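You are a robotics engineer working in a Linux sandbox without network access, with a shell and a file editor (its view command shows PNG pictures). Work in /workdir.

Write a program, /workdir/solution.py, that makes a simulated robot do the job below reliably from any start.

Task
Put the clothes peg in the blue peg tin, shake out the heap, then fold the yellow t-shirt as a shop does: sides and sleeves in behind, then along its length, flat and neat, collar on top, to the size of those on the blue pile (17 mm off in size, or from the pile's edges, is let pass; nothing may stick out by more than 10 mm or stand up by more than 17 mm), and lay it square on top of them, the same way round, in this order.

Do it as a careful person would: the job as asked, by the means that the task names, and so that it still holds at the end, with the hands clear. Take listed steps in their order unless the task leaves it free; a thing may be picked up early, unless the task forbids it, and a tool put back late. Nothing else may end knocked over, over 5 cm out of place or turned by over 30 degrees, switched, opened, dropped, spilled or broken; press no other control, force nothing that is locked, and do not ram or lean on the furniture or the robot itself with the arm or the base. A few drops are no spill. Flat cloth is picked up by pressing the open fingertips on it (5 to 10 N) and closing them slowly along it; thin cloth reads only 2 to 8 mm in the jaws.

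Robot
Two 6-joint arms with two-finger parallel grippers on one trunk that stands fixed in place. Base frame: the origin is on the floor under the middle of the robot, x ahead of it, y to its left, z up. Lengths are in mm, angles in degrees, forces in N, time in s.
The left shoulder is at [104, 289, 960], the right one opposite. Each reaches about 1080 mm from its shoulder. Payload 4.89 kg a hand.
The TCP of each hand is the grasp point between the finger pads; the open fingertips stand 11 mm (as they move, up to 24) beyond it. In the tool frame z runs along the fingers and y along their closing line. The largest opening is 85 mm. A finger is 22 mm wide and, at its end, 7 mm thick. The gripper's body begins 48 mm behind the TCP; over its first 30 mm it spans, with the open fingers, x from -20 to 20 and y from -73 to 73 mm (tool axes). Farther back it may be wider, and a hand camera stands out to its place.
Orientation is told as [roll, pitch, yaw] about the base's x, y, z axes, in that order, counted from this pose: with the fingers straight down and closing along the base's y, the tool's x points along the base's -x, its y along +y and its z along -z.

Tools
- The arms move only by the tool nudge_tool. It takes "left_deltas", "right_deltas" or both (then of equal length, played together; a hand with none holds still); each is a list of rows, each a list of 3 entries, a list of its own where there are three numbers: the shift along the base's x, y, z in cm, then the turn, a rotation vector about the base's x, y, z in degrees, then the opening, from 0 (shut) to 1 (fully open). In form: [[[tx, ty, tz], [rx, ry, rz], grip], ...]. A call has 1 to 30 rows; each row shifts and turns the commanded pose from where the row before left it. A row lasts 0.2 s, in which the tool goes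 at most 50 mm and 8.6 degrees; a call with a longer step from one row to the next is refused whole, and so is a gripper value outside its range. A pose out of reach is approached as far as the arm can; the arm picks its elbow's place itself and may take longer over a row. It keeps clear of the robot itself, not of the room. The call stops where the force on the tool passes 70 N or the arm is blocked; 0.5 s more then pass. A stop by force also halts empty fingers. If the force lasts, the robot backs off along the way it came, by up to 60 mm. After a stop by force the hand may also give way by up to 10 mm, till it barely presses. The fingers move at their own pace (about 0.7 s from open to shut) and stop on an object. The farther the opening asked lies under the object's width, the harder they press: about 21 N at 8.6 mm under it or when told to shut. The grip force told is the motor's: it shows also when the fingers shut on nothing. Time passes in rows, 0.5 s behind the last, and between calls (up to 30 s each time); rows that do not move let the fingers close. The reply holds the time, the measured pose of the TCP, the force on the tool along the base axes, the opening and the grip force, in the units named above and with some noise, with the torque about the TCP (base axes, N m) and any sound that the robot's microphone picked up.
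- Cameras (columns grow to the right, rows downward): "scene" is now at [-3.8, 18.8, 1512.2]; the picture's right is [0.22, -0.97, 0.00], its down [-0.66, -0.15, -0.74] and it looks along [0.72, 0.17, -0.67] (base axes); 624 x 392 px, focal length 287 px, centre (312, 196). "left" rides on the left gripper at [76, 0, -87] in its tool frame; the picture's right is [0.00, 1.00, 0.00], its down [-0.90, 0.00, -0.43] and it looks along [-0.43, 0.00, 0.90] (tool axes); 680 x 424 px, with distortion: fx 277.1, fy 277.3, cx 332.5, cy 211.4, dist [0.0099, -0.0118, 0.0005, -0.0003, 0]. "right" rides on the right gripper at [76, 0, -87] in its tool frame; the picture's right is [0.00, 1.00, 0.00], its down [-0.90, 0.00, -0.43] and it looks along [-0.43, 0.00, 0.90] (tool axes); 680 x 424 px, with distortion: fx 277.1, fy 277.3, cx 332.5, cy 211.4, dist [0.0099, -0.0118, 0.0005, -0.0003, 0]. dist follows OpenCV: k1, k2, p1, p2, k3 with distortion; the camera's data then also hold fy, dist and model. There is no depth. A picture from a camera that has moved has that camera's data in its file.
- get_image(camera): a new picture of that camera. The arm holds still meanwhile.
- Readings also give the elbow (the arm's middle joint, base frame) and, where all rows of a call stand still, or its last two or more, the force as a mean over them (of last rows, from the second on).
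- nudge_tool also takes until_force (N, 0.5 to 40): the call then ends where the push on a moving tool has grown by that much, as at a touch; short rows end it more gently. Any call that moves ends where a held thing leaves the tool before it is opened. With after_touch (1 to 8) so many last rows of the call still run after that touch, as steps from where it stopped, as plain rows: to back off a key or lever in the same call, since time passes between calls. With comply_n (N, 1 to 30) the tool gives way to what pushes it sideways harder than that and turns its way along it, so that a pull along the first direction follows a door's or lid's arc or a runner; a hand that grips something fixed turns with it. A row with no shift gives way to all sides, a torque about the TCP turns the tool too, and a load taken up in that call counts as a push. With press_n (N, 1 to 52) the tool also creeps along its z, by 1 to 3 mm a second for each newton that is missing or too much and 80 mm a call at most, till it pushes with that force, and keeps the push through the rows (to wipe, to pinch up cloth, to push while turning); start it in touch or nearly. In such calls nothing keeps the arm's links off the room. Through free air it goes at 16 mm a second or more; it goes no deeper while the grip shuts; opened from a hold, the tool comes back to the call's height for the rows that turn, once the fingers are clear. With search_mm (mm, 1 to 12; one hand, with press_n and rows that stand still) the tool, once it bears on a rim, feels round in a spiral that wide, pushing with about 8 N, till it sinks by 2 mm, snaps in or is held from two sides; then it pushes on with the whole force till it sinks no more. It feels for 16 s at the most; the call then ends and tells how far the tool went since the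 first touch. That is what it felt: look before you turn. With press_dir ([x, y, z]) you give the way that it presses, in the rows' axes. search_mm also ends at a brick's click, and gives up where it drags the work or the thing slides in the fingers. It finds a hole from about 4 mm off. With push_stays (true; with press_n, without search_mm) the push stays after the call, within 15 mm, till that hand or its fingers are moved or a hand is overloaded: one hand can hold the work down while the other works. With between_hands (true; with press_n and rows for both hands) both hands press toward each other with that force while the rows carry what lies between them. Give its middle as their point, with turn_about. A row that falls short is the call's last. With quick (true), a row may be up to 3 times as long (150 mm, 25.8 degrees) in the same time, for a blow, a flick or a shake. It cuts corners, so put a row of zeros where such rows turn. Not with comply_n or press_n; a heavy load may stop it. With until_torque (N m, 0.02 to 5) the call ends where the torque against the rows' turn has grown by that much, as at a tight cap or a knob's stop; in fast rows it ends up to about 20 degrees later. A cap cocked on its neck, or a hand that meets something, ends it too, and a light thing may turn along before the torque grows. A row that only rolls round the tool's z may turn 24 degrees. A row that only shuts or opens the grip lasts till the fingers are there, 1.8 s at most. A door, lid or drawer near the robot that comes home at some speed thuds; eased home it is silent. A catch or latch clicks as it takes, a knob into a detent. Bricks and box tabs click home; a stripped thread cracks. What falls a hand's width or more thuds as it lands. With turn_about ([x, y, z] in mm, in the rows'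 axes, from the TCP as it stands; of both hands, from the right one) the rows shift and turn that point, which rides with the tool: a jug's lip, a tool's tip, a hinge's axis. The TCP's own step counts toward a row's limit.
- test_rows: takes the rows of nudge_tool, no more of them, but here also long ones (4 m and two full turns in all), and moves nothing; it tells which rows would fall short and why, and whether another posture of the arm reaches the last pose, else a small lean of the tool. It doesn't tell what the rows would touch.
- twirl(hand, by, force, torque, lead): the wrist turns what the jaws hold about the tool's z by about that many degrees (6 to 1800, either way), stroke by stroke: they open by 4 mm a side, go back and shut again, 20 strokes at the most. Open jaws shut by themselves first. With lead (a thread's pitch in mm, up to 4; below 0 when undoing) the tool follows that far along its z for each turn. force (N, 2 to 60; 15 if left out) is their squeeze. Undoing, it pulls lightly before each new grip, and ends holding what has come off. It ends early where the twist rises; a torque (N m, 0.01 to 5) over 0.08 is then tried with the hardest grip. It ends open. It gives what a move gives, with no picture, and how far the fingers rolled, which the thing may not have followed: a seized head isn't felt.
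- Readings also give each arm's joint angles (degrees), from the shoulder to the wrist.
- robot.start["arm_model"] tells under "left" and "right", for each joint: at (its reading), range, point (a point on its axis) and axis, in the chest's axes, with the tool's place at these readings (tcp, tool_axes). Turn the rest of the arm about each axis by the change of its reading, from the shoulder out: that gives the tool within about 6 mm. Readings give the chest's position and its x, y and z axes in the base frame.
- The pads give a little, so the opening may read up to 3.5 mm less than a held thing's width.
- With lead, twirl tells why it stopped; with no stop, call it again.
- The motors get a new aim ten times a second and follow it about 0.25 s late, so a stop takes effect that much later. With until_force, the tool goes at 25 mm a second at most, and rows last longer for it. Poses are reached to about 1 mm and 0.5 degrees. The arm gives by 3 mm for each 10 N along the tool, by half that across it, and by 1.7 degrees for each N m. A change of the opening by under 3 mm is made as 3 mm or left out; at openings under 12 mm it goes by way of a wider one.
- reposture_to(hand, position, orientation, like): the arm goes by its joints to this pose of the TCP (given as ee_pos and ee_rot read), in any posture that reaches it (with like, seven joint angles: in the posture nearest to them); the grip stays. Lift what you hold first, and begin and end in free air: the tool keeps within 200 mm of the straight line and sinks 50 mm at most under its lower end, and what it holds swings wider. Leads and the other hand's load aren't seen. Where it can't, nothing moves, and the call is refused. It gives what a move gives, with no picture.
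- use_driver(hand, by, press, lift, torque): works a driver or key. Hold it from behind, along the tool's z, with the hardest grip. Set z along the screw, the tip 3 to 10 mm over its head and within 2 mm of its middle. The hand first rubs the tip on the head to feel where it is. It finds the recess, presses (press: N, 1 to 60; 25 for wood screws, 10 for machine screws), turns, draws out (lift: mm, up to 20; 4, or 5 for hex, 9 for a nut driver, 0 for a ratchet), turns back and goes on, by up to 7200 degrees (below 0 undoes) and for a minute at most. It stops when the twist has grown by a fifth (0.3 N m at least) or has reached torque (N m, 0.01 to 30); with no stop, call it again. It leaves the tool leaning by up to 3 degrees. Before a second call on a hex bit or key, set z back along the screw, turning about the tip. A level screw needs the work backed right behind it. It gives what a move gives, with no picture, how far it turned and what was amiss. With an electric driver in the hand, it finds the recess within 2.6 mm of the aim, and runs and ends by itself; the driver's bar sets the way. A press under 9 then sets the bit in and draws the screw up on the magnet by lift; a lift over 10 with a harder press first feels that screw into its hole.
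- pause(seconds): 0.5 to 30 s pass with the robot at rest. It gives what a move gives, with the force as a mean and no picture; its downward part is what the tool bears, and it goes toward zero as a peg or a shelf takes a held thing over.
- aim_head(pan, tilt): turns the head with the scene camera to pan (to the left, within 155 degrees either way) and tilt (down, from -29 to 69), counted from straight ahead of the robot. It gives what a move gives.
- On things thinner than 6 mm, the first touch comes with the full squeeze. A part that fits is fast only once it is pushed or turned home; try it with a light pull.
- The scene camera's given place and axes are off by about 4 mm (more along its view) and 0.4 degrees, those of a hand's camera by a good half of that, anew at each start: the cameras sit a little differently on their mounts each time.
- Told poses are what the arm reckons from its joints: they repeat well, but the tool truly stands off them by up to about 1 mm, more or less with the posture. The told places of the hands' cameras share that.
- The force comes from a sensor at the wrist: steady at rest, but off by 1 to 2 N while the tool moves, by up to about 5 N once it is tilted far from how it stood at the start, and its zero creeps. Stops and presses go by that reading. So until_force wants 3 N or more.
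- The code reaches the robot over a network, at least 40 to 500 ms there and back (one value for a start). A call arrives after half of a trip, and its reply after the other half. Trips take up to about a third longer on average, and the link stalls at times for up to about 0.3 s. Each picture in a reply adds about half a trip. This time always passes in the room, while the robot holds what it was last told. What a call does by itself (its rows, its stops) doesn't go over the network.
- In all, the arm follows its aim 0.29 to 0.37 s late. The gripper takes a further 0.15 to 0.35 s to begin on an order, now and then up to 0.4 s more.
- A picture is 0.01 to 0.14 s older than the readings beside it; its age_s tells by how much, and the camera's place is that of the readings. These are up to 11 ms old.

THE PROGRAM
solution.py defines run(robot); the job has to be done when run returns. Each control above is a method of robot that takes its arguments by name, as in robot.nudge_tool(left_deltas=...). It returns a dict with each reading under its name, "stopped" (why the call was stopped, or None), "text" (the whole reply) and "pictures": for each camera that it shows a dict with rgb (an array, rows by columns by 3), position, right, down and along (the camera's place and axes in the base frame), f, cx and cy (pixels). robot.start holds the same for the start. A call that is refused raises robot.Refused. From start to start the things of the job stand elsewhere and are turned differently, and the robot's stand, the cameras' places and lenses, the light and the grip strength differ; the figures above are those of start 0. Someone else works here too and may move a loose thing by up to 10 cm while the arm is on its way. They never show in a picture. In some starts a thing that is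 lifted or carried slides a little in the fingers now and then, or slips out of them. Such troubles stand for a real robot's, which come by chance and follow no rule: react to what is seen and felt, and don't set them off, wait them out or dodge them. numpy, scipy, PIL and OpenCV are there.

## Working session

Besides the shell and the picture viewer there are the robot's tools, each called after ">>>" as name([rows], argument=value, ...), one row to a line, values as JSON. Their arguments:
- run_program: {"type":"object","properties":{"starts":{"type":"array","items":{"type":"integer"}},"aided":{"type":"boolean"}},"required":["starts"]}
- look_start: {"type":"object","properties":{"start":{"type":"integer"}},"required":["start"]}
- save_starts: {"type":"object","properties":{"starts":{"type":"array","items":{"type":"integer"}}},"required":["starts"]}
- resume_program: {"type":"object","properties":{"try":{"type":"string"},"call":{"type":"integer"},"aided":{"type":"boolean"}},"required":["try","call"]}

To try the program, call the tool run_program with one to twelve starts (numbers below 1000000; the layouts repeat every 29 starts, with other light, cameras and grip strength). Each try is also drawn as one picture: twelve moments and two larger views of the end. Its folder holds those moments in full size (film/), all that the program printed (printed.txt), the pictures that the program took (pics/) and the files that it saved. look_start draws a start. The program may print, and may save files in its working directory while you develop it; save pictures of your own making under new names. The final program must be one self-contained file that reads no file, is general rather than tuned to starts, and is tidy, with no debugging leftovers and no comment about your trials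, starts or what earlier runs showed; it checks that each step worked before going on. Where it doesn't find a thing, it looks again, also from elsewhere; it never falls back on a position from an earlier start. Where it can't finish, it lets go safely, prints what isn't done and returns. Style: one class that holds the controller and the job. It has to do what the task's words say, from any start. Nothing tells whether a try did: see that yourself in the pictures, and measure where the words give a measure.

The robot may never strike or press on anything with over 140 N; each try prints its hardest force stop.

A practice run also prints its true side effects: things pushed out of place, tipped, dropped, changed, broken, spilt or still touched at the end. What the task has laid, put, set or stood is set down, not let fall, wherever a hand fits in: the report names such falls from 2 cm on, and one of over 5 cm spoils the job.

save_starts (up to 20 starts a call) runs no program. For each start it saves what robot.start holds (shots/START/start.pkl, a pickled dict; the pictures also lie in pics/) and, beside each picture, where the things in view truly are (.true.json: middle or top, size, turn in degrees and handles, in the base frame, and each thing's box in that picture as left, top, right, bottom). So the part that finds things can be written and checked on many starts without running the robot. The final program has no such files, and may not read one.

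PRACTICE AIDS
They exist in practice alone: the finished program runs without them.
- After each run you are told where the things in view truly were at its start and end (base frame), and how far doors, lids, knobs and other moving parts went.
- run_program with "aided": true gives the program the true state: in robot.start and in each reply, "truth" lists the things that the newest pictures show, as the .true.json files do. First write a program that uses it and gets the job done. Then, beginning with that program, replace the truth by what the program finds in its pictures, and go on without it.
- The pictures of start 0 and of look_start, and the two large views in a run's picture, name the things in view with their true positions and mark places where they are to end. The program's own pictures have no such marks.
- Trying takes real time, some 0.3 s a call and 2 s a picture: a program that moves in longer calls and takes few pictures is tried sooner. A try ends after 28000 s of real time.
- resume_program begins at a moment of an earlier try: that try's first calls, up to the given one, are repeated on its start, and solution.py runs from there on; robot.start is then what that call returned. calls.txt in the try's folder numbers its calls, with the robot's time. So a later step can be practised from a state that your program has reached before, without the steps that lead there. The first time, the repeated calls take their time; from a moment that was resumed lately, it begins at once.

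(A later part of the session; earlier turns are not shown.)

View /workdir/dev/v.png

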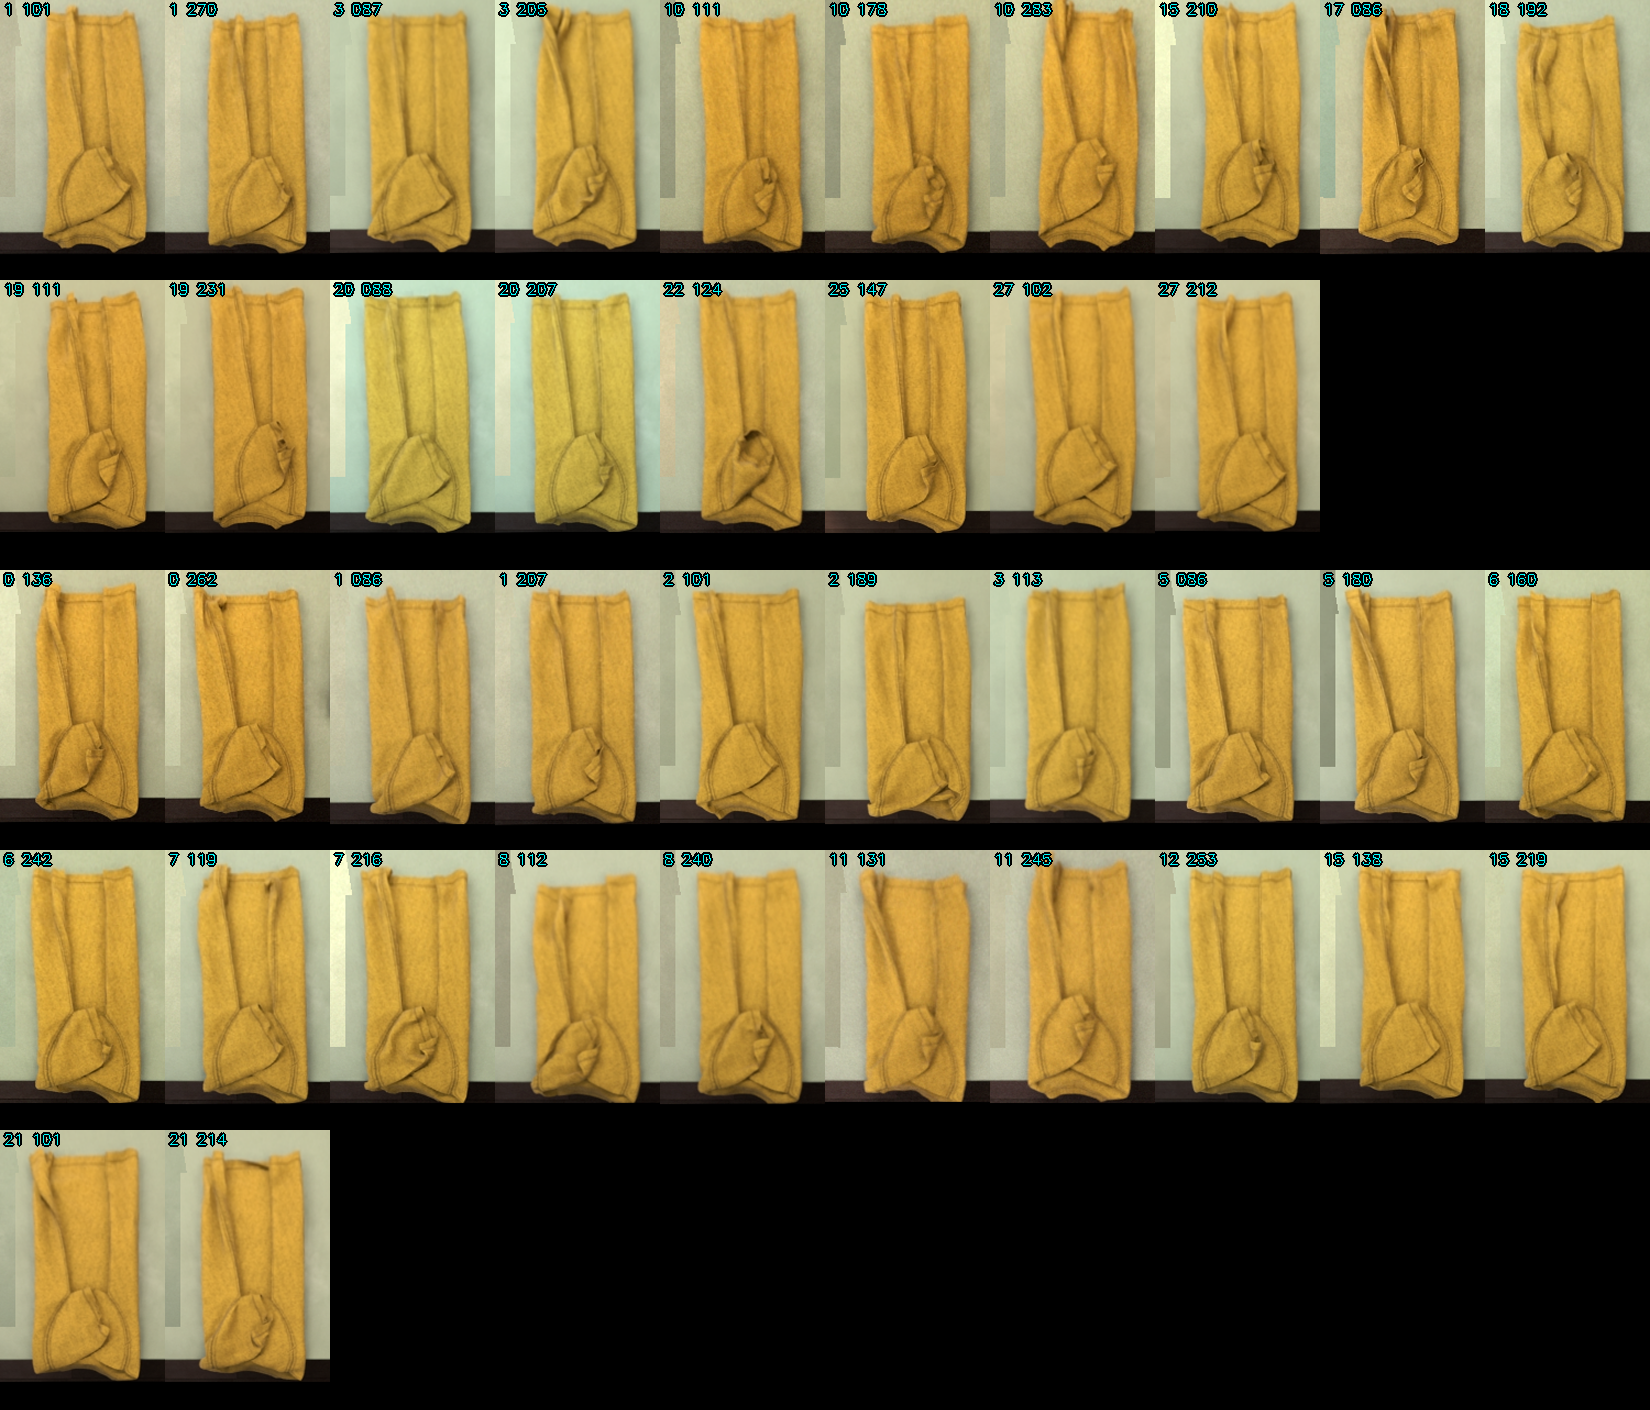

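```bash
cd /workdir; cat > dev/t23.py <<'EOF'
import re, glob, sys, numpy as np
for d in sorted(glob.glob(f'runs/{sys.argv[1]}_start*'), key=lambda f: int(re.search(r'start(\d+)', f)[1])):
    stage = ''; last = None
    for l in open(d + '/log.txt'):
        m = re.match(r'== (\w+)', l)
        if m:
            stage = m[1]
            if stage == 'fold_length': print(d[5:], l.strip()[15:45], 'strip', [tuple(int(x) for x in c[:2]) for c in last['corners']], 'hem', [tuple(int(x) for x in c) for c in last['own_corners'][:2]], 'neck', last['neck'])
        m = re.search(r"TRUTH (\d+) \{.*?\} (\{.*\})", l)
        if m:
            last = eval(m[2])
            if stage == 'find_pile' and int(m[1]) > 30: print('      packet', [tuple(int(x) for x in c) for c in last['corners']], 'own', [tuple(int(x) for x in c) for c in last['own_corners']], 'neck', last['neck'])
        m = re.match(r'n=(\d+).*rows=(\[.*?\]).* L (\[.*?\]) F.*o=([\d.]+) R (\[.*?\]) F.*o=([\d.]+)', l)
        if m and stage == 'fold_length' and float(m[4]) < 12: print('      ', m[1], m[3], m[4], m[5], m[6])
EOF
python dev/t23.py 032 | cut -c1-260
```

```text
032_start1 ['#', [552.3, 21.6, 181.5]] {} strip [(581, 121), (575, -56), (981, -44), (984, 114)] hem [(976, 77, 753), (970, 13, 750)] neck [569.0, 46.0, 729.0]
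       105 [577.1, 98.9, 791.8] 2.0 [581.0, -51.6, 791.3] 1.7
       107 [898.7, 107.7, 788.1] 2.0 [900.1, -42.6, 788.1] 1.7
      packet [(705, 111, 761), (697, -67, 751), (883, -70, 754), (917, 100, 751)] own [(891, 60, 752), (879, -9, 745), (796, 42, 762), (732, 50, 752)] neck [908.0, 49.0, 764.0]
032_start1 ['#', [542.1, 31.6, 180.8]] {} strip [(567, 118), (564, -49), (978, -41), (970, 111)] hem [(963, 70, 763), (967, 20, 752)] neck [568.0, 39.0, 714.0]
       274 [578.4, 104.7, 792.5] 1.7 [580.8, -40.5, 791.8] 2.8
       276 [878.8, 109.9, 789.4] 1.7 [878.2, -36.0, 789.0] 2.5
      packet [(686, 102, 762), (690, -74, 745), (877, -80, 744), (892, 106, 753)] own [(872, 14, 752), (875, -15, 749), (800, 60, 764), (704, 38, 758)] neck [892.0, 50.0, 754.0]
032_start3 ['#', [548.8, 32.3, 181.2]] {} strip [(579, 130), (563, -48), (973, -49), (973, 128)] hem [(970, 82, 760), (971, 11, 754)] neck [571.0, 42.0, 717.0]
       91 [581.5, 105.9, 790.8] 3.2 [584.3, -40.0, 790.2] 3.6
       93 [886.9, 111.8, 788.3] 3.2 [887.4, -34.9, 786.6] 3.2
      packet [(706, 130, 756), (699, -45, 768), (914, -47, 750), (908, 127, 761)] own [(884, 74, 754), (877, 2, 746), (832, 62, 748), (751, 117, 767)] neck [922.0, 49.0, 742.0]
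032_start3 ['#', [556.3, 36.7, 179.8]] {} strip [(577, 127), (569, -55), (982, -43), (978, 116)] hem [(978, 116, 756), (970, 22, 758)] neck [572.0, 42.0, 724.0]
       209 [585.6, 111.2, 791.7] 2.4 [583.9, -37.2, 789.9] 3.2
       211 [901.0, 110.4, 788.5] 2.4 [897.2, -39.9, 787.0] 3.2
      packet [(701, -50, 760), (921, -55, 751), (918, 124, 757), (715, 127, 762)] own [(900, 92, 754), (878, 2, 749), (843, 4, 749), (787, 98, 750)] neck [924.0, 40.0, 742.0]
032_start10 ['#', [545.0, 25.9, 181.7]] {} strip [(567, 122), (560, -53), (976, -40), (971, 127)] hem [(967, 71, 758), (964, 16, 754)] neck [572.0, 39.0, 712.0]
       115 [576.6, 103.8, 790.5] 1.6 [581.1, -44.4, 791.5] 2.9
       117 [867.6, 113.3, 807.5] 0.0 [869.2, -35.1, 809.2] 2.9
032_start10 ['#', [537.3, 24.0, 180.3]] {} strip [(571, 116), (563, -50), (973, -52), (957, 118)] hem [(951, 74, 760), (970, 6, 751)] neck [571.0, 35.0, 710.0]
       182 [580.5, 96.9, 790.6] 3.5 [582.2, -44.5, 790.9] 3.2
       184 [867.6, 98.6, 787.8] 3.5 [867.0, -41.4, 788.1] 2.9
      packet [(694, 114, 753), (684, -66, 767), (865, -80, 743), (891, 120, 753)] own [(862, 44, 750), (870, -21, 747), (790, 69, 758), (806, 52, 752)] neck [900.0, 42.0, 742.0]
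032_start15 ['#', [561.3, 22.7, 180.4]] {} strip [(584, 114), (574, -54), (989, -52), (997, 111)] hem [(987, 67, 754), (980, 4, 747)] neck [577.0, 41.0, 730.0]
       214 [584.4, 98.2, 790.6] 2.0 [584.7, -45.5, 791.4] 2.0
       216 [909.4, 101.2, 787.2] 2.0 [907.6, -43.6, 788.0] 2.0
      packet [(710, -52, 750), (909, -62, 750), (921, 119, 756), (725, 124, 759)] own [(904, 67, 750), (890, 2, 746), (769, -56, 744), (782, 66, 749)] neck [923.0, 37.0, 752.0]
032_start17 ['#', [557.3, 33.5, 179.4]] {} strip [(581, 126), (569, -50), (986, -47), (981, 103)] hem [(976, 102, 761), (972, 23, 748)] neck [573.0, 33.0, 723.0]
       90 [586.6, 109.5, 789.9] 2.3 [585.2, -35.5, 791.4] 2.3
       92 [901.2, 106.1, 786.7] 2.3 [898.1, -39.4, 788.5] 2.3
      packet [(721, 122, 745), (721, -58, 756), (925, -55, 751), (923, 121, 755)] own [(892, 104, 746), (886, 16, 745), (790, 45, 747), (786, 123, 756)] neck [933.0, 34.0, 742.0]
032_start18 ['#', [537.6, 32.4, 181.9]] {} strip [(571, 124), (562, -50), (969, -37), (962, 131)] hem [(954, 94, 751), (966, 3, 747)] neck [569.0, 40.0, 711.0]
       196 [574.9, 115.3, 791.2] 2.0 [581.2, -34.5, 792.8] 2.4
       198 [871.5, 125.2, 787.9] 2.0 [873.5, -25.7, 790.4] 2.4
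      packet [(693, 133, 763), (707, -57, 756), (887, -57, 742), (876, 134, 756)] own [(881, 80, 752), (887, -17, 747), (788, 16, 745), (749, 94, 755)] neck [899.0, 52.0, 755.0]
032_start19 ['#', [550.5, 19.8, 180.4]] {} strip [(573, 107), (573, -61), (983, -51), (975, 110)] hem [(969, 73, 763), (971, 13, 758)] neck [569.0, 42.0, 719.0]
       115 [580.2, 97.4, 791.3] 1.6 [582.4, -49.6, 792.6] 2.4
       117 [891.7, 100.0, 787.9] 1.6 [892.0, -48.2, 788.3] 1.9
      packet [(706, -77, 757), (894, -91, 742), (910, 91, 755), (707, 100, 763)] own [(900, 34, 760), (893, -29, 751), (791, 3, 745), (733, 38, 748)] neck [910.0, 43.0, 757.0]
032_start19 ['#', [561.3, 23.8, 180.6]] {} strip [(574, 113), (577, -47), (988, -51), (993, 116)] hem [(990, 73, 758), (977, 17, 748)] neck [571.0, 51.0, 731.0]
       235 [580.2, 95.0, 790.8] 1.9 [581.4, -41.2, 792.8] 1.6
       237 [912.5, 98.2, 787.6] 1.9 [911.3, -37.6, 788.1] 1.3
      packet [(720, 120, 776), (710, -52, 758), (913, -43, 756), (932, 102, 766)] own [(908, 70, 754), (891, 20, 746), (810, 52, 758), (772, 55, 752)] neck [922.0, 52.0, 747.0]
032_start20 ['#', [549.9, 31.3, 182.2]] {} strip [(579, 131), (569, -54), (978, -40), (970, 132)] hem [(970, 88, 757), (966, 17, 763)] neck [572.0, 43.0, 718.0]
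       92 [574.0, 108.9, 791.9] 0.0 [580.0, -38.3, 792.6] 2.9
032_start20 ['#', [549.6, 31.5, 182.2]] {} strip [(577, 126), (570, -55), (978, -40), (970, 132)] hem [(970, 88, 757), (966, 17, 763)] neck [573.0, 41.0, 718.0]
       101 [573.8, 108.5, 791.3] 0.0 [579.9, -39.2, 792.0] 2.3
032_start20 ['#', [549.4, 31.3, 182.2]] {} strip [(577, 125), (571, -56), (978, -40), (970, 132)] hem [(970, 88, 757), (966, 17, 763)] neck [574.0, 41.0, 717.0]
       110 [573.8, 108.8, 791.2] 0.0 [579.6, -39.3, 791.5] 2.3
032_start20 ['#', [546.1, 30.4, 181.7]] {} strip [(571, 122), (562, -56), (977, -47), (977, 128)] hem [(978, 85, 756), (961, 16, 753)] neck [569.0, 37.0, 715.0]
       211 [575.4, 107.9, 790.8] 0.0 [579.8, -42.6, 791.0] 2.9
032_start20 ['#', [545.1, 29.3, 181.9]] {} strip [(570, 118), (567, -63), (977, -47), (977, 128)] hem [(978, 86, 756), (961, 16, 753)] neck [570.0, 36.0, 716.0]
       220 [574.4, 106.6, 791.0] 0.0 [579.7, -45.4, 791.4] 2.9
032_start20 ['#', [546.1, 29.0, 182.1]] {} strip [(570, 118), (567, -64), (977, -47), (977, 128)] hem [(978, 86, 756), (961, 16, 753)] neck [571.0, 36.0, 716.0]
       229 [574.4, 107.2, 791.0] 0.0 [579.4, -45.1, 791.5] 3.2
032_start22 ['#', [553.4, 29.6, 181.1]] {} strip [(575, 127), (568, -52), (983, -45), (984, 130)] hem [(983, 83, 762), (975, 19, 752)] neck [570.0, 42.0, 725.0]
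       128 [578.5, 104.2, 791.9] 2.0 [581.2, -40.8, 790.8] 3.6
       130 [898.4, 110.9, 789.0] 2.0 [897.4, -34.3, 787.2] 3.2
      packet [(714, 122, 765), (702, -52, 753), (920, -45, 761), (907, 129, 757)] own [(895, 57, 751), (884, 2, 748), (820, 72, 762), (744, 108, 754)] neck [915.0, 47.0, 742.0]
032_start25 ['#', [549.9, 33.3, 181.0]] {} strip [(573, 118), (557, -39), (975, -44), (973, 130)] hem [(973, 78, 756), (966, 16, 757)] neck [570.0, 45.0, 714.0]
       151 [579.8, 108.0, 791.0] 4.5 [581.6, -41.2, 790.8] 3.2
       153 [893.1, 114.1, 787.2] 3.5 [892.2, -35.6, 787.3] 3.2
      packet [(700, 126, 746), (708, -58, 759), (922, -42, 748), (908, 123, 745)] own [(877, 75, 750), (875, 13, 751), (846, 88, 761), (836, 68, 753)] neck [922.0, 44.0, 758.0]
032_start27 ['#', [551.4, 22.7, 181.9]] {} strip [(578, 118), (574, -50), (980, -56), (980, 126)] hem [(979, 81, 751), (979, -5, 748)] neck [568.0, 41.0, 724.0]
       106 [577.7, 98.3, 790.5] 2.0 [581.9, -41.2, 793.3] 2.0
       108 [895.0, 108.7, 787.2] 2.0 [895.4, -31.5, 788.6] 2.0
      packet [(700, 122, 760), (710, -63, 761), (902, -52, 764), (904, 118, 766)] own [(888, 89, 750), (888, -9, 746), (801, -10, 757), (754, 94, 750)] neck [918.0, 46.0, 742.0]
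032_start27 ['#', [541.7, 29.1, 181.1]] {} strip [(580, 122), (563, -50), (970, -49), (972, 121)] hem [(966, 67, 752), (970, 5, 747)] neck [567.0, 47.0, 714.0]
       216 [579.2, 102.9, 790.7] 2.0 [582.5, -43.0, 792.3] 3.2
       218 [875.2, 108.5, 788.4] 2.0 [876.1, -38.1, 789.5] 2.9
      packet [(686, 104, 763), (699, -82, 753), (865, -93, 748), (885, 111, 747)] own [(876, 29, 750), (872, -39, 746), (794, 55, 755), (722, 18, 763)] neck [891.0, 59.0, 755.0]
```

```bash
cd /workdir && ls runs | tail -20 && wc -l dev/src.py && sed -n 1,400p dev/src.py
```

```text
026_start6
026_start7
026_start8
027_start2
028_start2
029_start2
030_start2
031_start2
032_start1
032_start10
032_start15
032_start17
032_start18
032_start19
032_start20
032_start22
032_start23
032_start25
032_start27
032_start3
1192 dev/src.py
"""Put the peg in its tin, shake out the t-shirt, fold it as a shop does and lay it on the pile.

Lengths are in mm and angles in degrees. A hand's pose is six numbers: the place of its shut
fingertips, its yaw, and the horizontal vector by which it leans from the vertical. A place on the
shirt is (u, v): u sideways from its middle, v down from the corners of its neck.
"""
import cv2
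import numpy as np
from scipy import ndimage
from scipy.spatial.transform import Rotation

HANDS = ('left', 'right')
SIDE = {'left': 1, 'right': -1}
OTHER = {'left': 'right', 'right': 'left'}
DOWN = np.diag([-1., 1., -1.])
UP = np.array([0., 0., 1.])
TIP = 24.                 # shut fingertips beyond the TCP
SPAN = 85.                # largest opening
REACH_MARGIN = 20.
ARM_GAP = 14.
WALL = -640.              # y of the wall at the table's right end
LEAN_STEPS = np.array([(0, 0, 0, 0, x, y) for x in (0, -1, 1) for y in (0, -1, 1)], float)

# The map of the table top that the pictures are laid on.
CELL = 2.
ORIGIN = np.array([500., -640.])
GRID = np.stack(np.meshgrid(ORIGIN[0] + CELL * np.arange(340), ORIGIN[1] + CELL * np.arange(670), indexing='ij'), -1)

# Half the outline of the spread shirt, from the middle of the neck round to the hem.
NECK, SHOULDER, CUFF_TOP, CUFF_LOW, ARMPIT, HEM = np.array(
    [(52, 0), (137, 42), (251, 113), (196, 197), (157, 182), (154, 430)], float)
HALF_OUTLINE = np.array([(0, 15), (28, 11), NECK, (62, 9), SHOULDER, CUFF_TOP, CUFF_LOW, ARMPIT, HEM])
OUTLINE = np.vstack([HALF_OUTLINE, HALF_OUTLINE[:0:-1] * (-1, 1)])
PRINT = np.array([6., 137.])
WIDTH, LENGTH = 189., 229.      # of a folded shirt
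FOLD = 90.                      # u of the side folds, which bulge to that width
PILE_HEIGHT = 42.
OVERHANG = 44.                  # of the collar beyond the table's edge, where it is gripped
FUSSY_TIME, GIVE_UP_TIME = 1200., 1800.     # s: till the first, a flaw is reason to start over


def unit(vector):
    vector = np.asarray(vector, float)
    return vector / max(np.linalg.norm(vector), 1e-9)


def heading(angle):
    return np.array([np.cos(np.radians(angle)), np.sin(np.radians(angle))])


def angle_of(vector):
    return float(np.degrees(np.arctan2(vector[1], vector[0])))


def wrap(angle):
    return (angle + 180) % 360 - 180


def tool_axes(poses):
    """The tool's axes, as columns, for each pose."""
    poses = np.atleast_2d(poses)
    zero = np.zeros(len(poses))
    lean = Rotation.from_rotvec(np.c_[-poses[:, 5], poses[:, 4], zero], degrees=True)
    return (lean * Rotation.from_rotvec(np.c_[zero, zero, poses[:, 3]], degrees=True)).as_matrix() @ DOWN


def to_table(frame, uv):
    """Shirt places on the table; a frame is the neck's place and the way that the collar points."""
    return frame[:2] + np.asarray(uv, float) @ np.array([heading(frame[2] + 90), -heading(frame[2])])


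def to_shirt(frame, xy):
    return (np.asarray(xy, float) - frame[:2]) @ np.array([heading(frame[2] + 90), -heading(frame[2])]).T


def sample(image, xy):
    """A map's values at places on the table."""
    index = (np.asarray(xy, float) - ORIGIN) / CELL
    values = ndimage.map_coordinates(image.astype(np.float32), index.reshape(-1, 2).T, order=1, mode='nearest')
    return values.reshape(index.shape[:-1])


def project(picture, points):
    """Pixel columns and rows of points in the base frame."""
    rays = np.asarray(points, float) - picture['position']
    depth = np.maximum(rays @ picture['along'], 1e-3)
    x, y = rays @ picture['right'] / depth, rays @ picture['down'] / depth
    if 'dist' in picture:
        k1, k2, p1, p2, k3 = picture['dist']
        r2 = np.minimum(x * x + y * y, 2.5)
        scale = 1 + r2 * (k1 + r2 * (k2 + r2 * k3))
        x, y = (x * scale + 2 * p1 * x * y + p2 * (r2 + 2 * x * x),
                y * scale + p1 * (r2 + 2 * y * y) + 2 * p2 * x * y)
    return picture['cx'] + picture['f'] * x, picture['cy'] + picture.get('fy', picture['f']) * y


def lay_on_map(picture, image, height, grid=GRID):
    """An image of this picture laid on a map at a height, and where the open fingers leave it free."""
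    column, row = project(picture, np.dstack([grid, np.full(grid.shape[:2], height)]))
    seen = (column > 1) & (column < image.shape[1] - 2) & (row > 1) & (row < image.shape[0] - 2)
    x, y = np.abs(column - picture['cx']) / picture['f'], (row - picture['cy']) / picture['f']
    seen &= ~((y > 0.12) & (x > 0.30) & (x < 0.56 + 1.45 * np.maximum(y - 0.2, 0)) | (y > 0.56))
    return cv2.remap(image.astype(np.float32), column.astype(np.float32), row.astype(np.float32), cv2.INTER_LINEAR), seen


def shirt_masks(picture):
    """The pixels of the shirt, and those of the green print on its front."""
    red, green, blue = np.moveaxis(cv2.GaussianBlur(picture['rgb'], (0, 0), 0.7).astype(np.float32) + 1, -1, 0)
    yellow = (blue < 0.5 * red) & (green > 0.58 * red) & (green < 0.97 * red) & (red > 25) & (blue < 0.6 * green)
    leafy = (green > 0.97 * red) & (blue < 0.68 * green) & (green > 18)
    mask = cv2.morphologyEx((yellow | leafy & (green > 1.2 * red)).astype(np.uint8), cv2.MORPH_OPEN, np.ones((2, 2), np.uint8))
    mask = cv2.morphologyEx(mask, cv2.MORPH_CLOSE, np.ones((3, 3), np.uint8))
    count, labels = cv2.connectedComponents(mask)
    area = np.bincount(labels[yellow], minlength=count)
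    area[0] = 0
    mask = np.isin(labels, np.flatnonzero(area > max(40, 0.15 * area.max())))
    holes, count = ndimage.label(ndimage.binary_fill_holes(mask) & ~mask)
    for hole in range(1, count + 1):
        inside = holes == hole
        if inside.sum() < 30 or np.median(green[inside] / red[inside]) > 1.3 or leafy[inside].mean() > 0.5:
            mask |= inside
    return mask, mask & (green > 1.1 * red)


def relief(pictures, grid, heights):
    """The cloth's height over a fine grid, from the match of its grain in two pictures, and where that is sure."""
    layers = []
    for picture in pictures:
        cloth, motif = shirt_masks(picture)
        plain = cloth & ~ndimage.binary_dilation(motif, iterations=7)
        shade = np.log(picture['rgb'] @ (0.55, 0.45, 0.) + 8)
        grain = (cv2.GaussianBlur(shade, (0, 0), 0.7) - cv2.GaussianBlur(shade, (0, 0), 3)) * ndimage.binary_erosion(plain)
        layers.append(np.dstack([grain / np.sqrt(cv2.GaussianBlur(grain ** 2, (0, 0), 3) + 1e-5), plain]))
    matches = []
    for height in heights:
        (first, first_seen), (second, second_seen) = (lay_on_map(*view, height, grid) for view in zip(pictures, layers))
        shared, *powers = (cv2.GaussianBlur(a[..., 0] * b[..., 0], (0, 0), 4.5) for a, b in ((first, second), (first, first), (second, second)))
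        matches.append(shared / np.sqrt(np.prod(powers, 0) + 0.02) * first_seen * second_seen * first[..., 1] * second[..., 1])
    matches = ndimage.gaussian_filter1d(matches, 0.7, axis=0)
    surface = heights[matches.argmax(0)]
    smooth = ndimage.maximum_filter(surface, 3) - ndimage.minimum_filter(surface, 3) < 5
    labels, _ = ndimage.label(smooth & (matches.max(0) > 0.42))
    return surface, (labels > 0) & (np.bincount(labels.ravel())[labels] > 300)


def largest(mask):
    labels, count = ndimage.label(mask)
    return labels == 1 + np.argmax(np.bincount(labels.ravel())[1:]) if count else mask


def area_of(mask):
    return mask.sum() * CELL ** 2


def signed_distance(mask):
    """Distance from a map's edge, below zero inside."""
    mask = mask.astype(np.uint8)
    outside = cv2.distanceTransform(1 - mask, cv2.DIST_L2, cv2.DIST_MASK_PRECISE)
    inside = cv2.distanceTransform(mask, cv2.DIST_L2, cv2.DIST_MASK_PRECISE)
    return CELL * (outside - inside + mask - 0.5)


def rim(polygon, step=6.):
    """Points along a polygon, with their outward normals."""
    points, normals = [], []
    for start, end in zip(polygon, np.roll(polygon, -1, 0)):
        count = max(1, round(np.linalg.norm(end - start) / step))
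        along = unit(end - start)
        points.append(start + (np.arange(count)[:, None] + 0.5) / count * (end - start))
        normals.append(np.tile([along[1], -along[0]], (count, 1)))
    return np.concatenate(points), np.concatenate(normals)


RIM, RIM_NORMALS = rim(OUTLINE)
COLLAR_WEIGHTS = (RIM[:, 1] < 100) * np.select([np.abs(RIM[:, 0]) < 75, np.abs(RIM[:, 0]) < 150], [2.5, 1.], 0.5)
SHOULDER_WEIGHTS = COLLAR_WEIGHTS * (np.abs(RIM[:, 0]) < 135)


def refine_frame(distance, frame, weights):
    """Move the outline onto the map's edge; gives the frame and the share of the outline that fits."""
    points, normals, weights = RIM[weights > 0], RIM_NORMALS[weights > 0], weights[weights > 0]
    for scale in (14, 10, 8, 6, 4, 4, 3):
        places = to_table(frame, points)
        outward = to_table(frame, normals) - frame[:2]
        miss = sample(distance, places)
        arm = places - places.mean(0)
        slopes = np.c_[outward, arm[:, 0] * outward[:, 1] - arm[:, 1] * outward[:, 0]]
        trust = weights / (1 + (miss / scale) ** 2) ** 2
        step = np.linalg.solve(slopes.T @ (trust[:, None] * slopes) + np.diag([.3, .3, 3e3]), -slopes.T @ (trust * miss))
        lever = frame[:2] - places.mean(0)
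        frame = frame + [step[0] - step[2] * lever[1], step[1] + step[2] * lever[0], np.degrees(step[2])]
    miss = sample(distance, to_table(frame, points))
    return frame, float(weights @ np.exp(-(miss / 4.5) ** 2) / weights.sum())


def find_frame(mask, weights):
    """Search the whole map for the weighted part of the outline; gives the best frame and its score."""
    points, normals, share = RIM[weights > 0], RIM_NORMALS[weights > 0], weights[weights > 0] / weights.sum()
    chest = np.array([(u, v) for u in range(-120, 121, 20) for v in (55, 75)], float)
    probes = np.concatenate([points - 6 * normals, points + 6 * normals, points + 14 * normals, chest])
    votes = np.concatenate([share, -share / 2, -share / 2, np.full(len(chest), 0.5 / len(chest))])
    coarse = cv2.resize(mask.astype(np.float32), None, fx=0.5, fy=0.5, interpolation=cv2.INTER_AREA)
    cells = np.argwhere(coarse > 0)
    low, high = cells.min(0), cells.max(0) + 1
    coarse = np.pad(coarse[low[0]:high[0], low[1]:high[1]], 15)
    middle, guesses = points.mean(0), []
    for angle in range(-180, 180, 4):
        turned = np.array([0., 0., angle])
        offsets = np.round(to_table(turned, probes - middle) / (2 * CELL)).astype(int)
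        radius = np.abs(offsets).max()
        kernel = np.zeros((2 * radius + 1, 2 * radius + 1), np.float32)
        np.add.at(kernel, tuple((offsets + radius).T), votes)
        response = cv2.filter2D(coarse, -1, kernel, borderType=cv2.BORDER_CONSTANT)
        best = np.unravel_index(response.argmax(), response.shape)
        place = ORIGIN + CELL / 2 + 2 * CELL * (low - 15 + best) - to_table(turned, middle)
        guesses.append((response[best], np.array([*place, angle])))
    distance, found = signed_distance(mask), []
    for _, guess in sorted(guesses, key=lambda entry: -entry[0])[:8]:
        frame, score = refine_frame(distance, guess, weights)
        found.append((frame, score * float(sample(mask, to_table(frame, chest)).mean())))
    return max(found, key=lambda entry: entry[1])


def find_hem(mask):
    """The corners of the edge that looks most like the hem, anticlockwise round the cloth, and its misfit."""
    smooth = cv2.resize(cv2.GaussianBlur(mask.astype(np.float32), (0, 0), 0.8), None, fx=2, fy=2) > 0.5
    border = max(cv2.findContours(smooth.astype(np.uint8), cv2.RETR_EXTERNAL, cv2.CHAIN_APPROX_NONE)[0], key=len)
    border = ndimage.gaussian_filter1d(ORIGIN + CELL / 2 * (border[:, 0, ::-1] - 0.5), 2, axis=0, mode='wrap')
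    run = np.cumsum(np.linalg.norm(border - np.roll(border, 1, 0), axis=1))
    border = np.c_[tuple(np.interp(np.arange(0, run[-1], 2.), run, column) for column in border.T)]
    before, after = border - np.roll(border, 12, 0), np.roll(border, -12, 0) - border
    bend = wrap(np.degrees(np.arctan2(after[:, 1], after[:, 0]) - np.arctan2(before[:, 1], before[:, 0])))
    corners = np.flatnonzero((bend > 40) & (bend == ndimage.maximum_filter1d(bend, 15, mode='wrap')))
    best = None, np.inf
    for first in corners:
        ahead = np.roll(border, -first, 0)
        for count in (corners - first) % len(border):
            chord = np.linalg.norm(ahead[count] - ahead[0])
            if not 200 < chord < 335 or 2 * count > 1.3 * chord or len(border) < count + 100:
                continue
            local = to_shirt(np.array([*ahead[0], angle_of(ahead[count] - ahead[0]) - 90]), ahead)
            skews = np.abs(local[-40:, 0]).mean(), np.abs(local[count:count + 40, 0] - chord).mean()
            misfit = local[:count, 1].std() + min(skews) / 4 + max(skews) / 16 + abs(chord - 2 * HEM[0]) / 22
            if misfit < best[1]:
                best = ahead[[0, count]], float(misfit)
    return best


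def edge_along(mask, start, way, reach):
    """How far from a place on the cloth its edge lies in a direction."""
    steps = np.arange(0., reach, 0.5)
    outside = sample(mask, start + steps[:, None] * way) < 0.5
    return float(steps[np.argmax(outside)]) if outside.any() else float(reach)


def side_edge(cloth, frame, side, stations):
    """Where the cloth ends on one side of its middle line, at places along it."""
    return np.array([side * edge_along(cloth, to_table(frame, (0, v)), side * heading(frame[2] + 90), 300) for v in stations])


def end_edge(cloth, frame, end, stations):
    """Where the cloth ends toward the collar (-1) or away from it (1), at places across it."""
    return np.array([150 + end * edge_along(cloth, to_table(frame, (u, 150)), -end * heading(frame[2]), 330) for u in stations])


def centred(frame, stations, middles):
    """The frame shifted and turned onto the line through these middles of the cloth."""
    slope, offset = np.polyfit(stations, middles, 1)
    return np.array([*to_table(frame, (offset, 0)), frame[2] - np.degrees(np.arctan(slope))])


def left_by_drag(frame, goal, length, hold):
    """How far off its goal a packet stays when only this place on it is drawn there. Pushing crumples, and counts extra."""
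    middle = to_table(frame, (0, length / 2))
    arm, pull = to_table(frame, hold) - middle, to_table(goal, hold) - to_table(frame, hold)
    swing = np.array([-arm[1], arm[0]]) / (0.4 * length)
    shift = np.linalg.solve(np.eye(2) + np.outer(swing, swing), pull)
    misses = to_table(goal, (0, length / 2)) - middle - shift, 0.4 * length * np.radians(wrap(goal[2] - frame[2])) - swing @ shift
    return np.linalg.norm(misses[0]) + abs(misses[1]) + 1.5 * max(-pull @ unit(arm), 0)


def within_corner(mask, corner):
    """The place for a pinch in a corner of the cloth."""
    return corner + 27 * unit(GRID[mask & (np.linalg.norm(GRID - corner, axis=-1) < 45)].mean(0) - corner)


def box_of(mask):
    """Middle, width, length and direction of the length of the least rectangle round a map."""
    middle, size, angle = cv2.minAreaRect(GRID[mask].astype(np.float32))
    if size[0] > size[1]:
        return np.array(middle), size[1] + CELL / 2, size[0] + CELL / 2, angle
    return np.array(middle), size[0] + CELL / 2, size[1] + CELL / 2, angle + 90


class ShirtFolder:
    """The controller of both arms and the job that they do."""

    HANG = np.array([780., 80., 1390.])      # where one hand holds up the shirt
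    PINCH_GRIP = 0.4
    HOLD = 83.                               # how far below its collar the folded shirt is carried
    SPLAY = 12.                              # how far the hands lean outward meanwhile

    def __init__(self, robot):
        self.robot = robot
        self.reading = robot.start
        chest = np.array(robot.start['chest position'], float)
        self.base = {hand: chest + robot.start['arm_model'][hand]['point'][0] for hand in HANDS}
        self.pose = {hand: self.measured(hand, 0.) for hand in HANDS}
        self.grip = {hand: min(1., round(self.opening(hand) / SPAN, 1)) for hand in HANDS}
        self.holding = set()
        self.table = 740.
        self.edge = -np.inf       # x of the table's near edge, once it is seen
        self.pile = None
        self.tried = []           # the holds that have spread the shirt so far
        self.flaws = []

    # ------------------------------------------------------------------ the arms

    def opening(self, hand):
        return self.reading[hand + '_opening']

    def force(self, hand):
        return np.array(self.reading[hand + '_wrist_force'], float)

    def measured(self, hand, near_yaw):
        """The hand's pose as the newest reading tells it."""
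        axes = Rotation.from_euler('xyz', self.reading[hand + '_ee_rot'], degrees=True).as_matrix() @ DOWN
        lean = -unit(axes[:2, 2]) * np.degrees(np.arccos(np.clip(-axes[2, 2], -1, 1)))
        upright = Rotation.from_rotvec([lean[1], -lean[0], 0], degrees=True).as_matrix() @ axes
        yaw = near_yaw + wrap(angle_of(upright[:2, 1]) - 90 - near_yaw)
        return np.array([*(self.reading[hand + '_ee_pos'] + TIP * axes[:, 2]), yaw, *lean])

    def balls(self, hand, poses, grip):
        """Centres and radii of balls that cover fingers (the first four), hand, wrist, elbow and forearm, and the room left to move."""
        poses = np.atleast_2d(poses)
        axes = tool_axes(poses)
        outer = poses[:, :3] - (TIP + 242) * axes[:, :, 2] - self.base[hand]
        radius = np.maximum(np.hypot(outer[:, 0], outer[:, 1]), 135)
        swivel = np.arctan2(outer[:, 1], outer[:, 0]) + SIDE[hand] * np.arcsin(134 / radius)
        across = np.c_[-np.sin(swivel), np.cos(swivel), 0 * swivel]
        link = np.cross(axes[:, :, 2], across)
        link /= np.linalg.norm(link, axis=1, keepdims=True)
        inner = outer - 100 * link
        end = inner + SIDE[hand] * 134 * across
        length = np.linalg.norm(end, axis=1, keepdims=True)
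        bend = np.arccos(np.clip((392 ** 2 + length ** 2 - 425 ** 2) / (2 * 392 * length), -1, 1))
        forearm = (np.cross(end, across) * np.sin(bend) - end * np.cos(bend)) / length
        elbow = inner + 392 * forearm
        wrist = (np.degrees(np.arctan2((np.cross(forearm, link) * across).sum(1), (forearm * link).sum(1))) + 40) % 360 - 40
        arm = np.stack([(outer + inner) / 2, inner, (inner + end) / 2, elbow] + [end + back * forearm for back in (0, 80, 160, 240)], 1)
        half = grip * SPAN / 2
        fingers = [(0, side * (half + out), -back, 13) for out, back in ((2, 12), (12, 45)) for side in (1, -1)]
        knuckles = [(0, side * (28 + 0.55 * half), -87, 22) for side in (1, -1)]
        housing = [(76, 0, -111, 28), (0, 0, -120, 42), (0, 0, -165, 42), (0, 0, -215, 46), (0, 0, -266, 46), (0, 0, -295, 46)]
        tool = np.array(fingers + knuckles + housing, float)
        centres = np.concatenate([poses[:, None, :3] + np.einsum('mij,nj->mni', axes, tool[:, :3]), arm + self.base[hand]], 1)
        radii = np.append(tool[:, 3], (52, 65, 58, 100, 58, 54, 54, 54))
        return centres, radii, np.min([817 - length[:, 0], 4 * wrist, (centres[..., 1] - radii).min(1) - WALL + 4], 0)

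    def clearance(self, poses, grips):
        """The gap between the arms for pairs of poses."""
        (left, left_radii, _), (right, right_radii, _) = (self.balls(hand, poses[hand], grips[hand]) for hand in HANDS)
        gaps = np.linalg.norm(left[:, :, None] - right[:, None], axis=-1) - left_radii[:, None] - right_radii
        return gaps.min((1, 2))

    def floor(self, places, margin):
        """The height of what lies under these places, or within a margin of them: the pile, the table or nothing."""
        height = self.table * (places[..., 0] + margin > self.edge)
        if self.pile is None:
            return height
        return height + PILE_HEIGHT * ((np.abs(to_shirt(self.pile, places)) - (WIDTH / 2, LENGTH / 2)).max(-1) < margin)

    def on_floor(self, place, above):
        return np.array([*place, max(self.floor(place, 15.), self.table) + above])

    def homeward(self, hand, place):
        return unit(self.base[hand][:2] - place[:2])

    def eased(self, wishes, bends, grips):
        """Poses near the wished ones, leaned until they are in reach, off the table and apart; None if there are none."""
        poses = {hand: np.append(wishes[hand][:4], wishes[hand][4:] + bends[hand]) for hand in wishes}
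        for size in (8., 2.):
            for _ in range(20):
                trials, costs, faults, balls = {}, {}, {}, {}
                for hand in HANDS:
                    trials[hand] = poses[hand] + size * LEAN_STEPS if hand in poses else self.pose[hand][None]
                    balls[hand], radii, spare = self.balls(hand, trials[hand], grips[hand])
                    lowest = (balls[hand][..., 2] - radii - self.floor(balls[hand][..., :2], radii))[:, 4:].min(1)
                    faults[hand] = (hand in poses) * (np.maximum(REACH_MARGIN - spare, 0) + np.maximum(14 - lowest, 0))
                    costs[hand] = ((trials[hand] - wishes.get(hand, trials[hand]))[:, 4:] ** 2).sum(1) / 150
                gaps = np.linalg.norm(balls['left'][:, None, :, None] - balls['right'][None, :, None], axis=-1) - radii - radii[:, None]
                fault = faults['left'][:, None] + faults['right'] + np.maximum(ARM_GAP - gaps.min((2, 3)), 0)
                best = np.unravel_index(np.argmin(costs['left'][:, None] + costs['right'] + 5 * fault), fault.shape)
                poses = {hand: trials[hand][index] for hand, index in zip(HANDS, best) if hand in poses}
                if not any(best):
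                    break
        return poses if fault[best] < 6 else None

    def plan(self, ways, step):
        """Poses and grips, row by row, through waypoints that give any of at, by, yaw, lean and grip.
```

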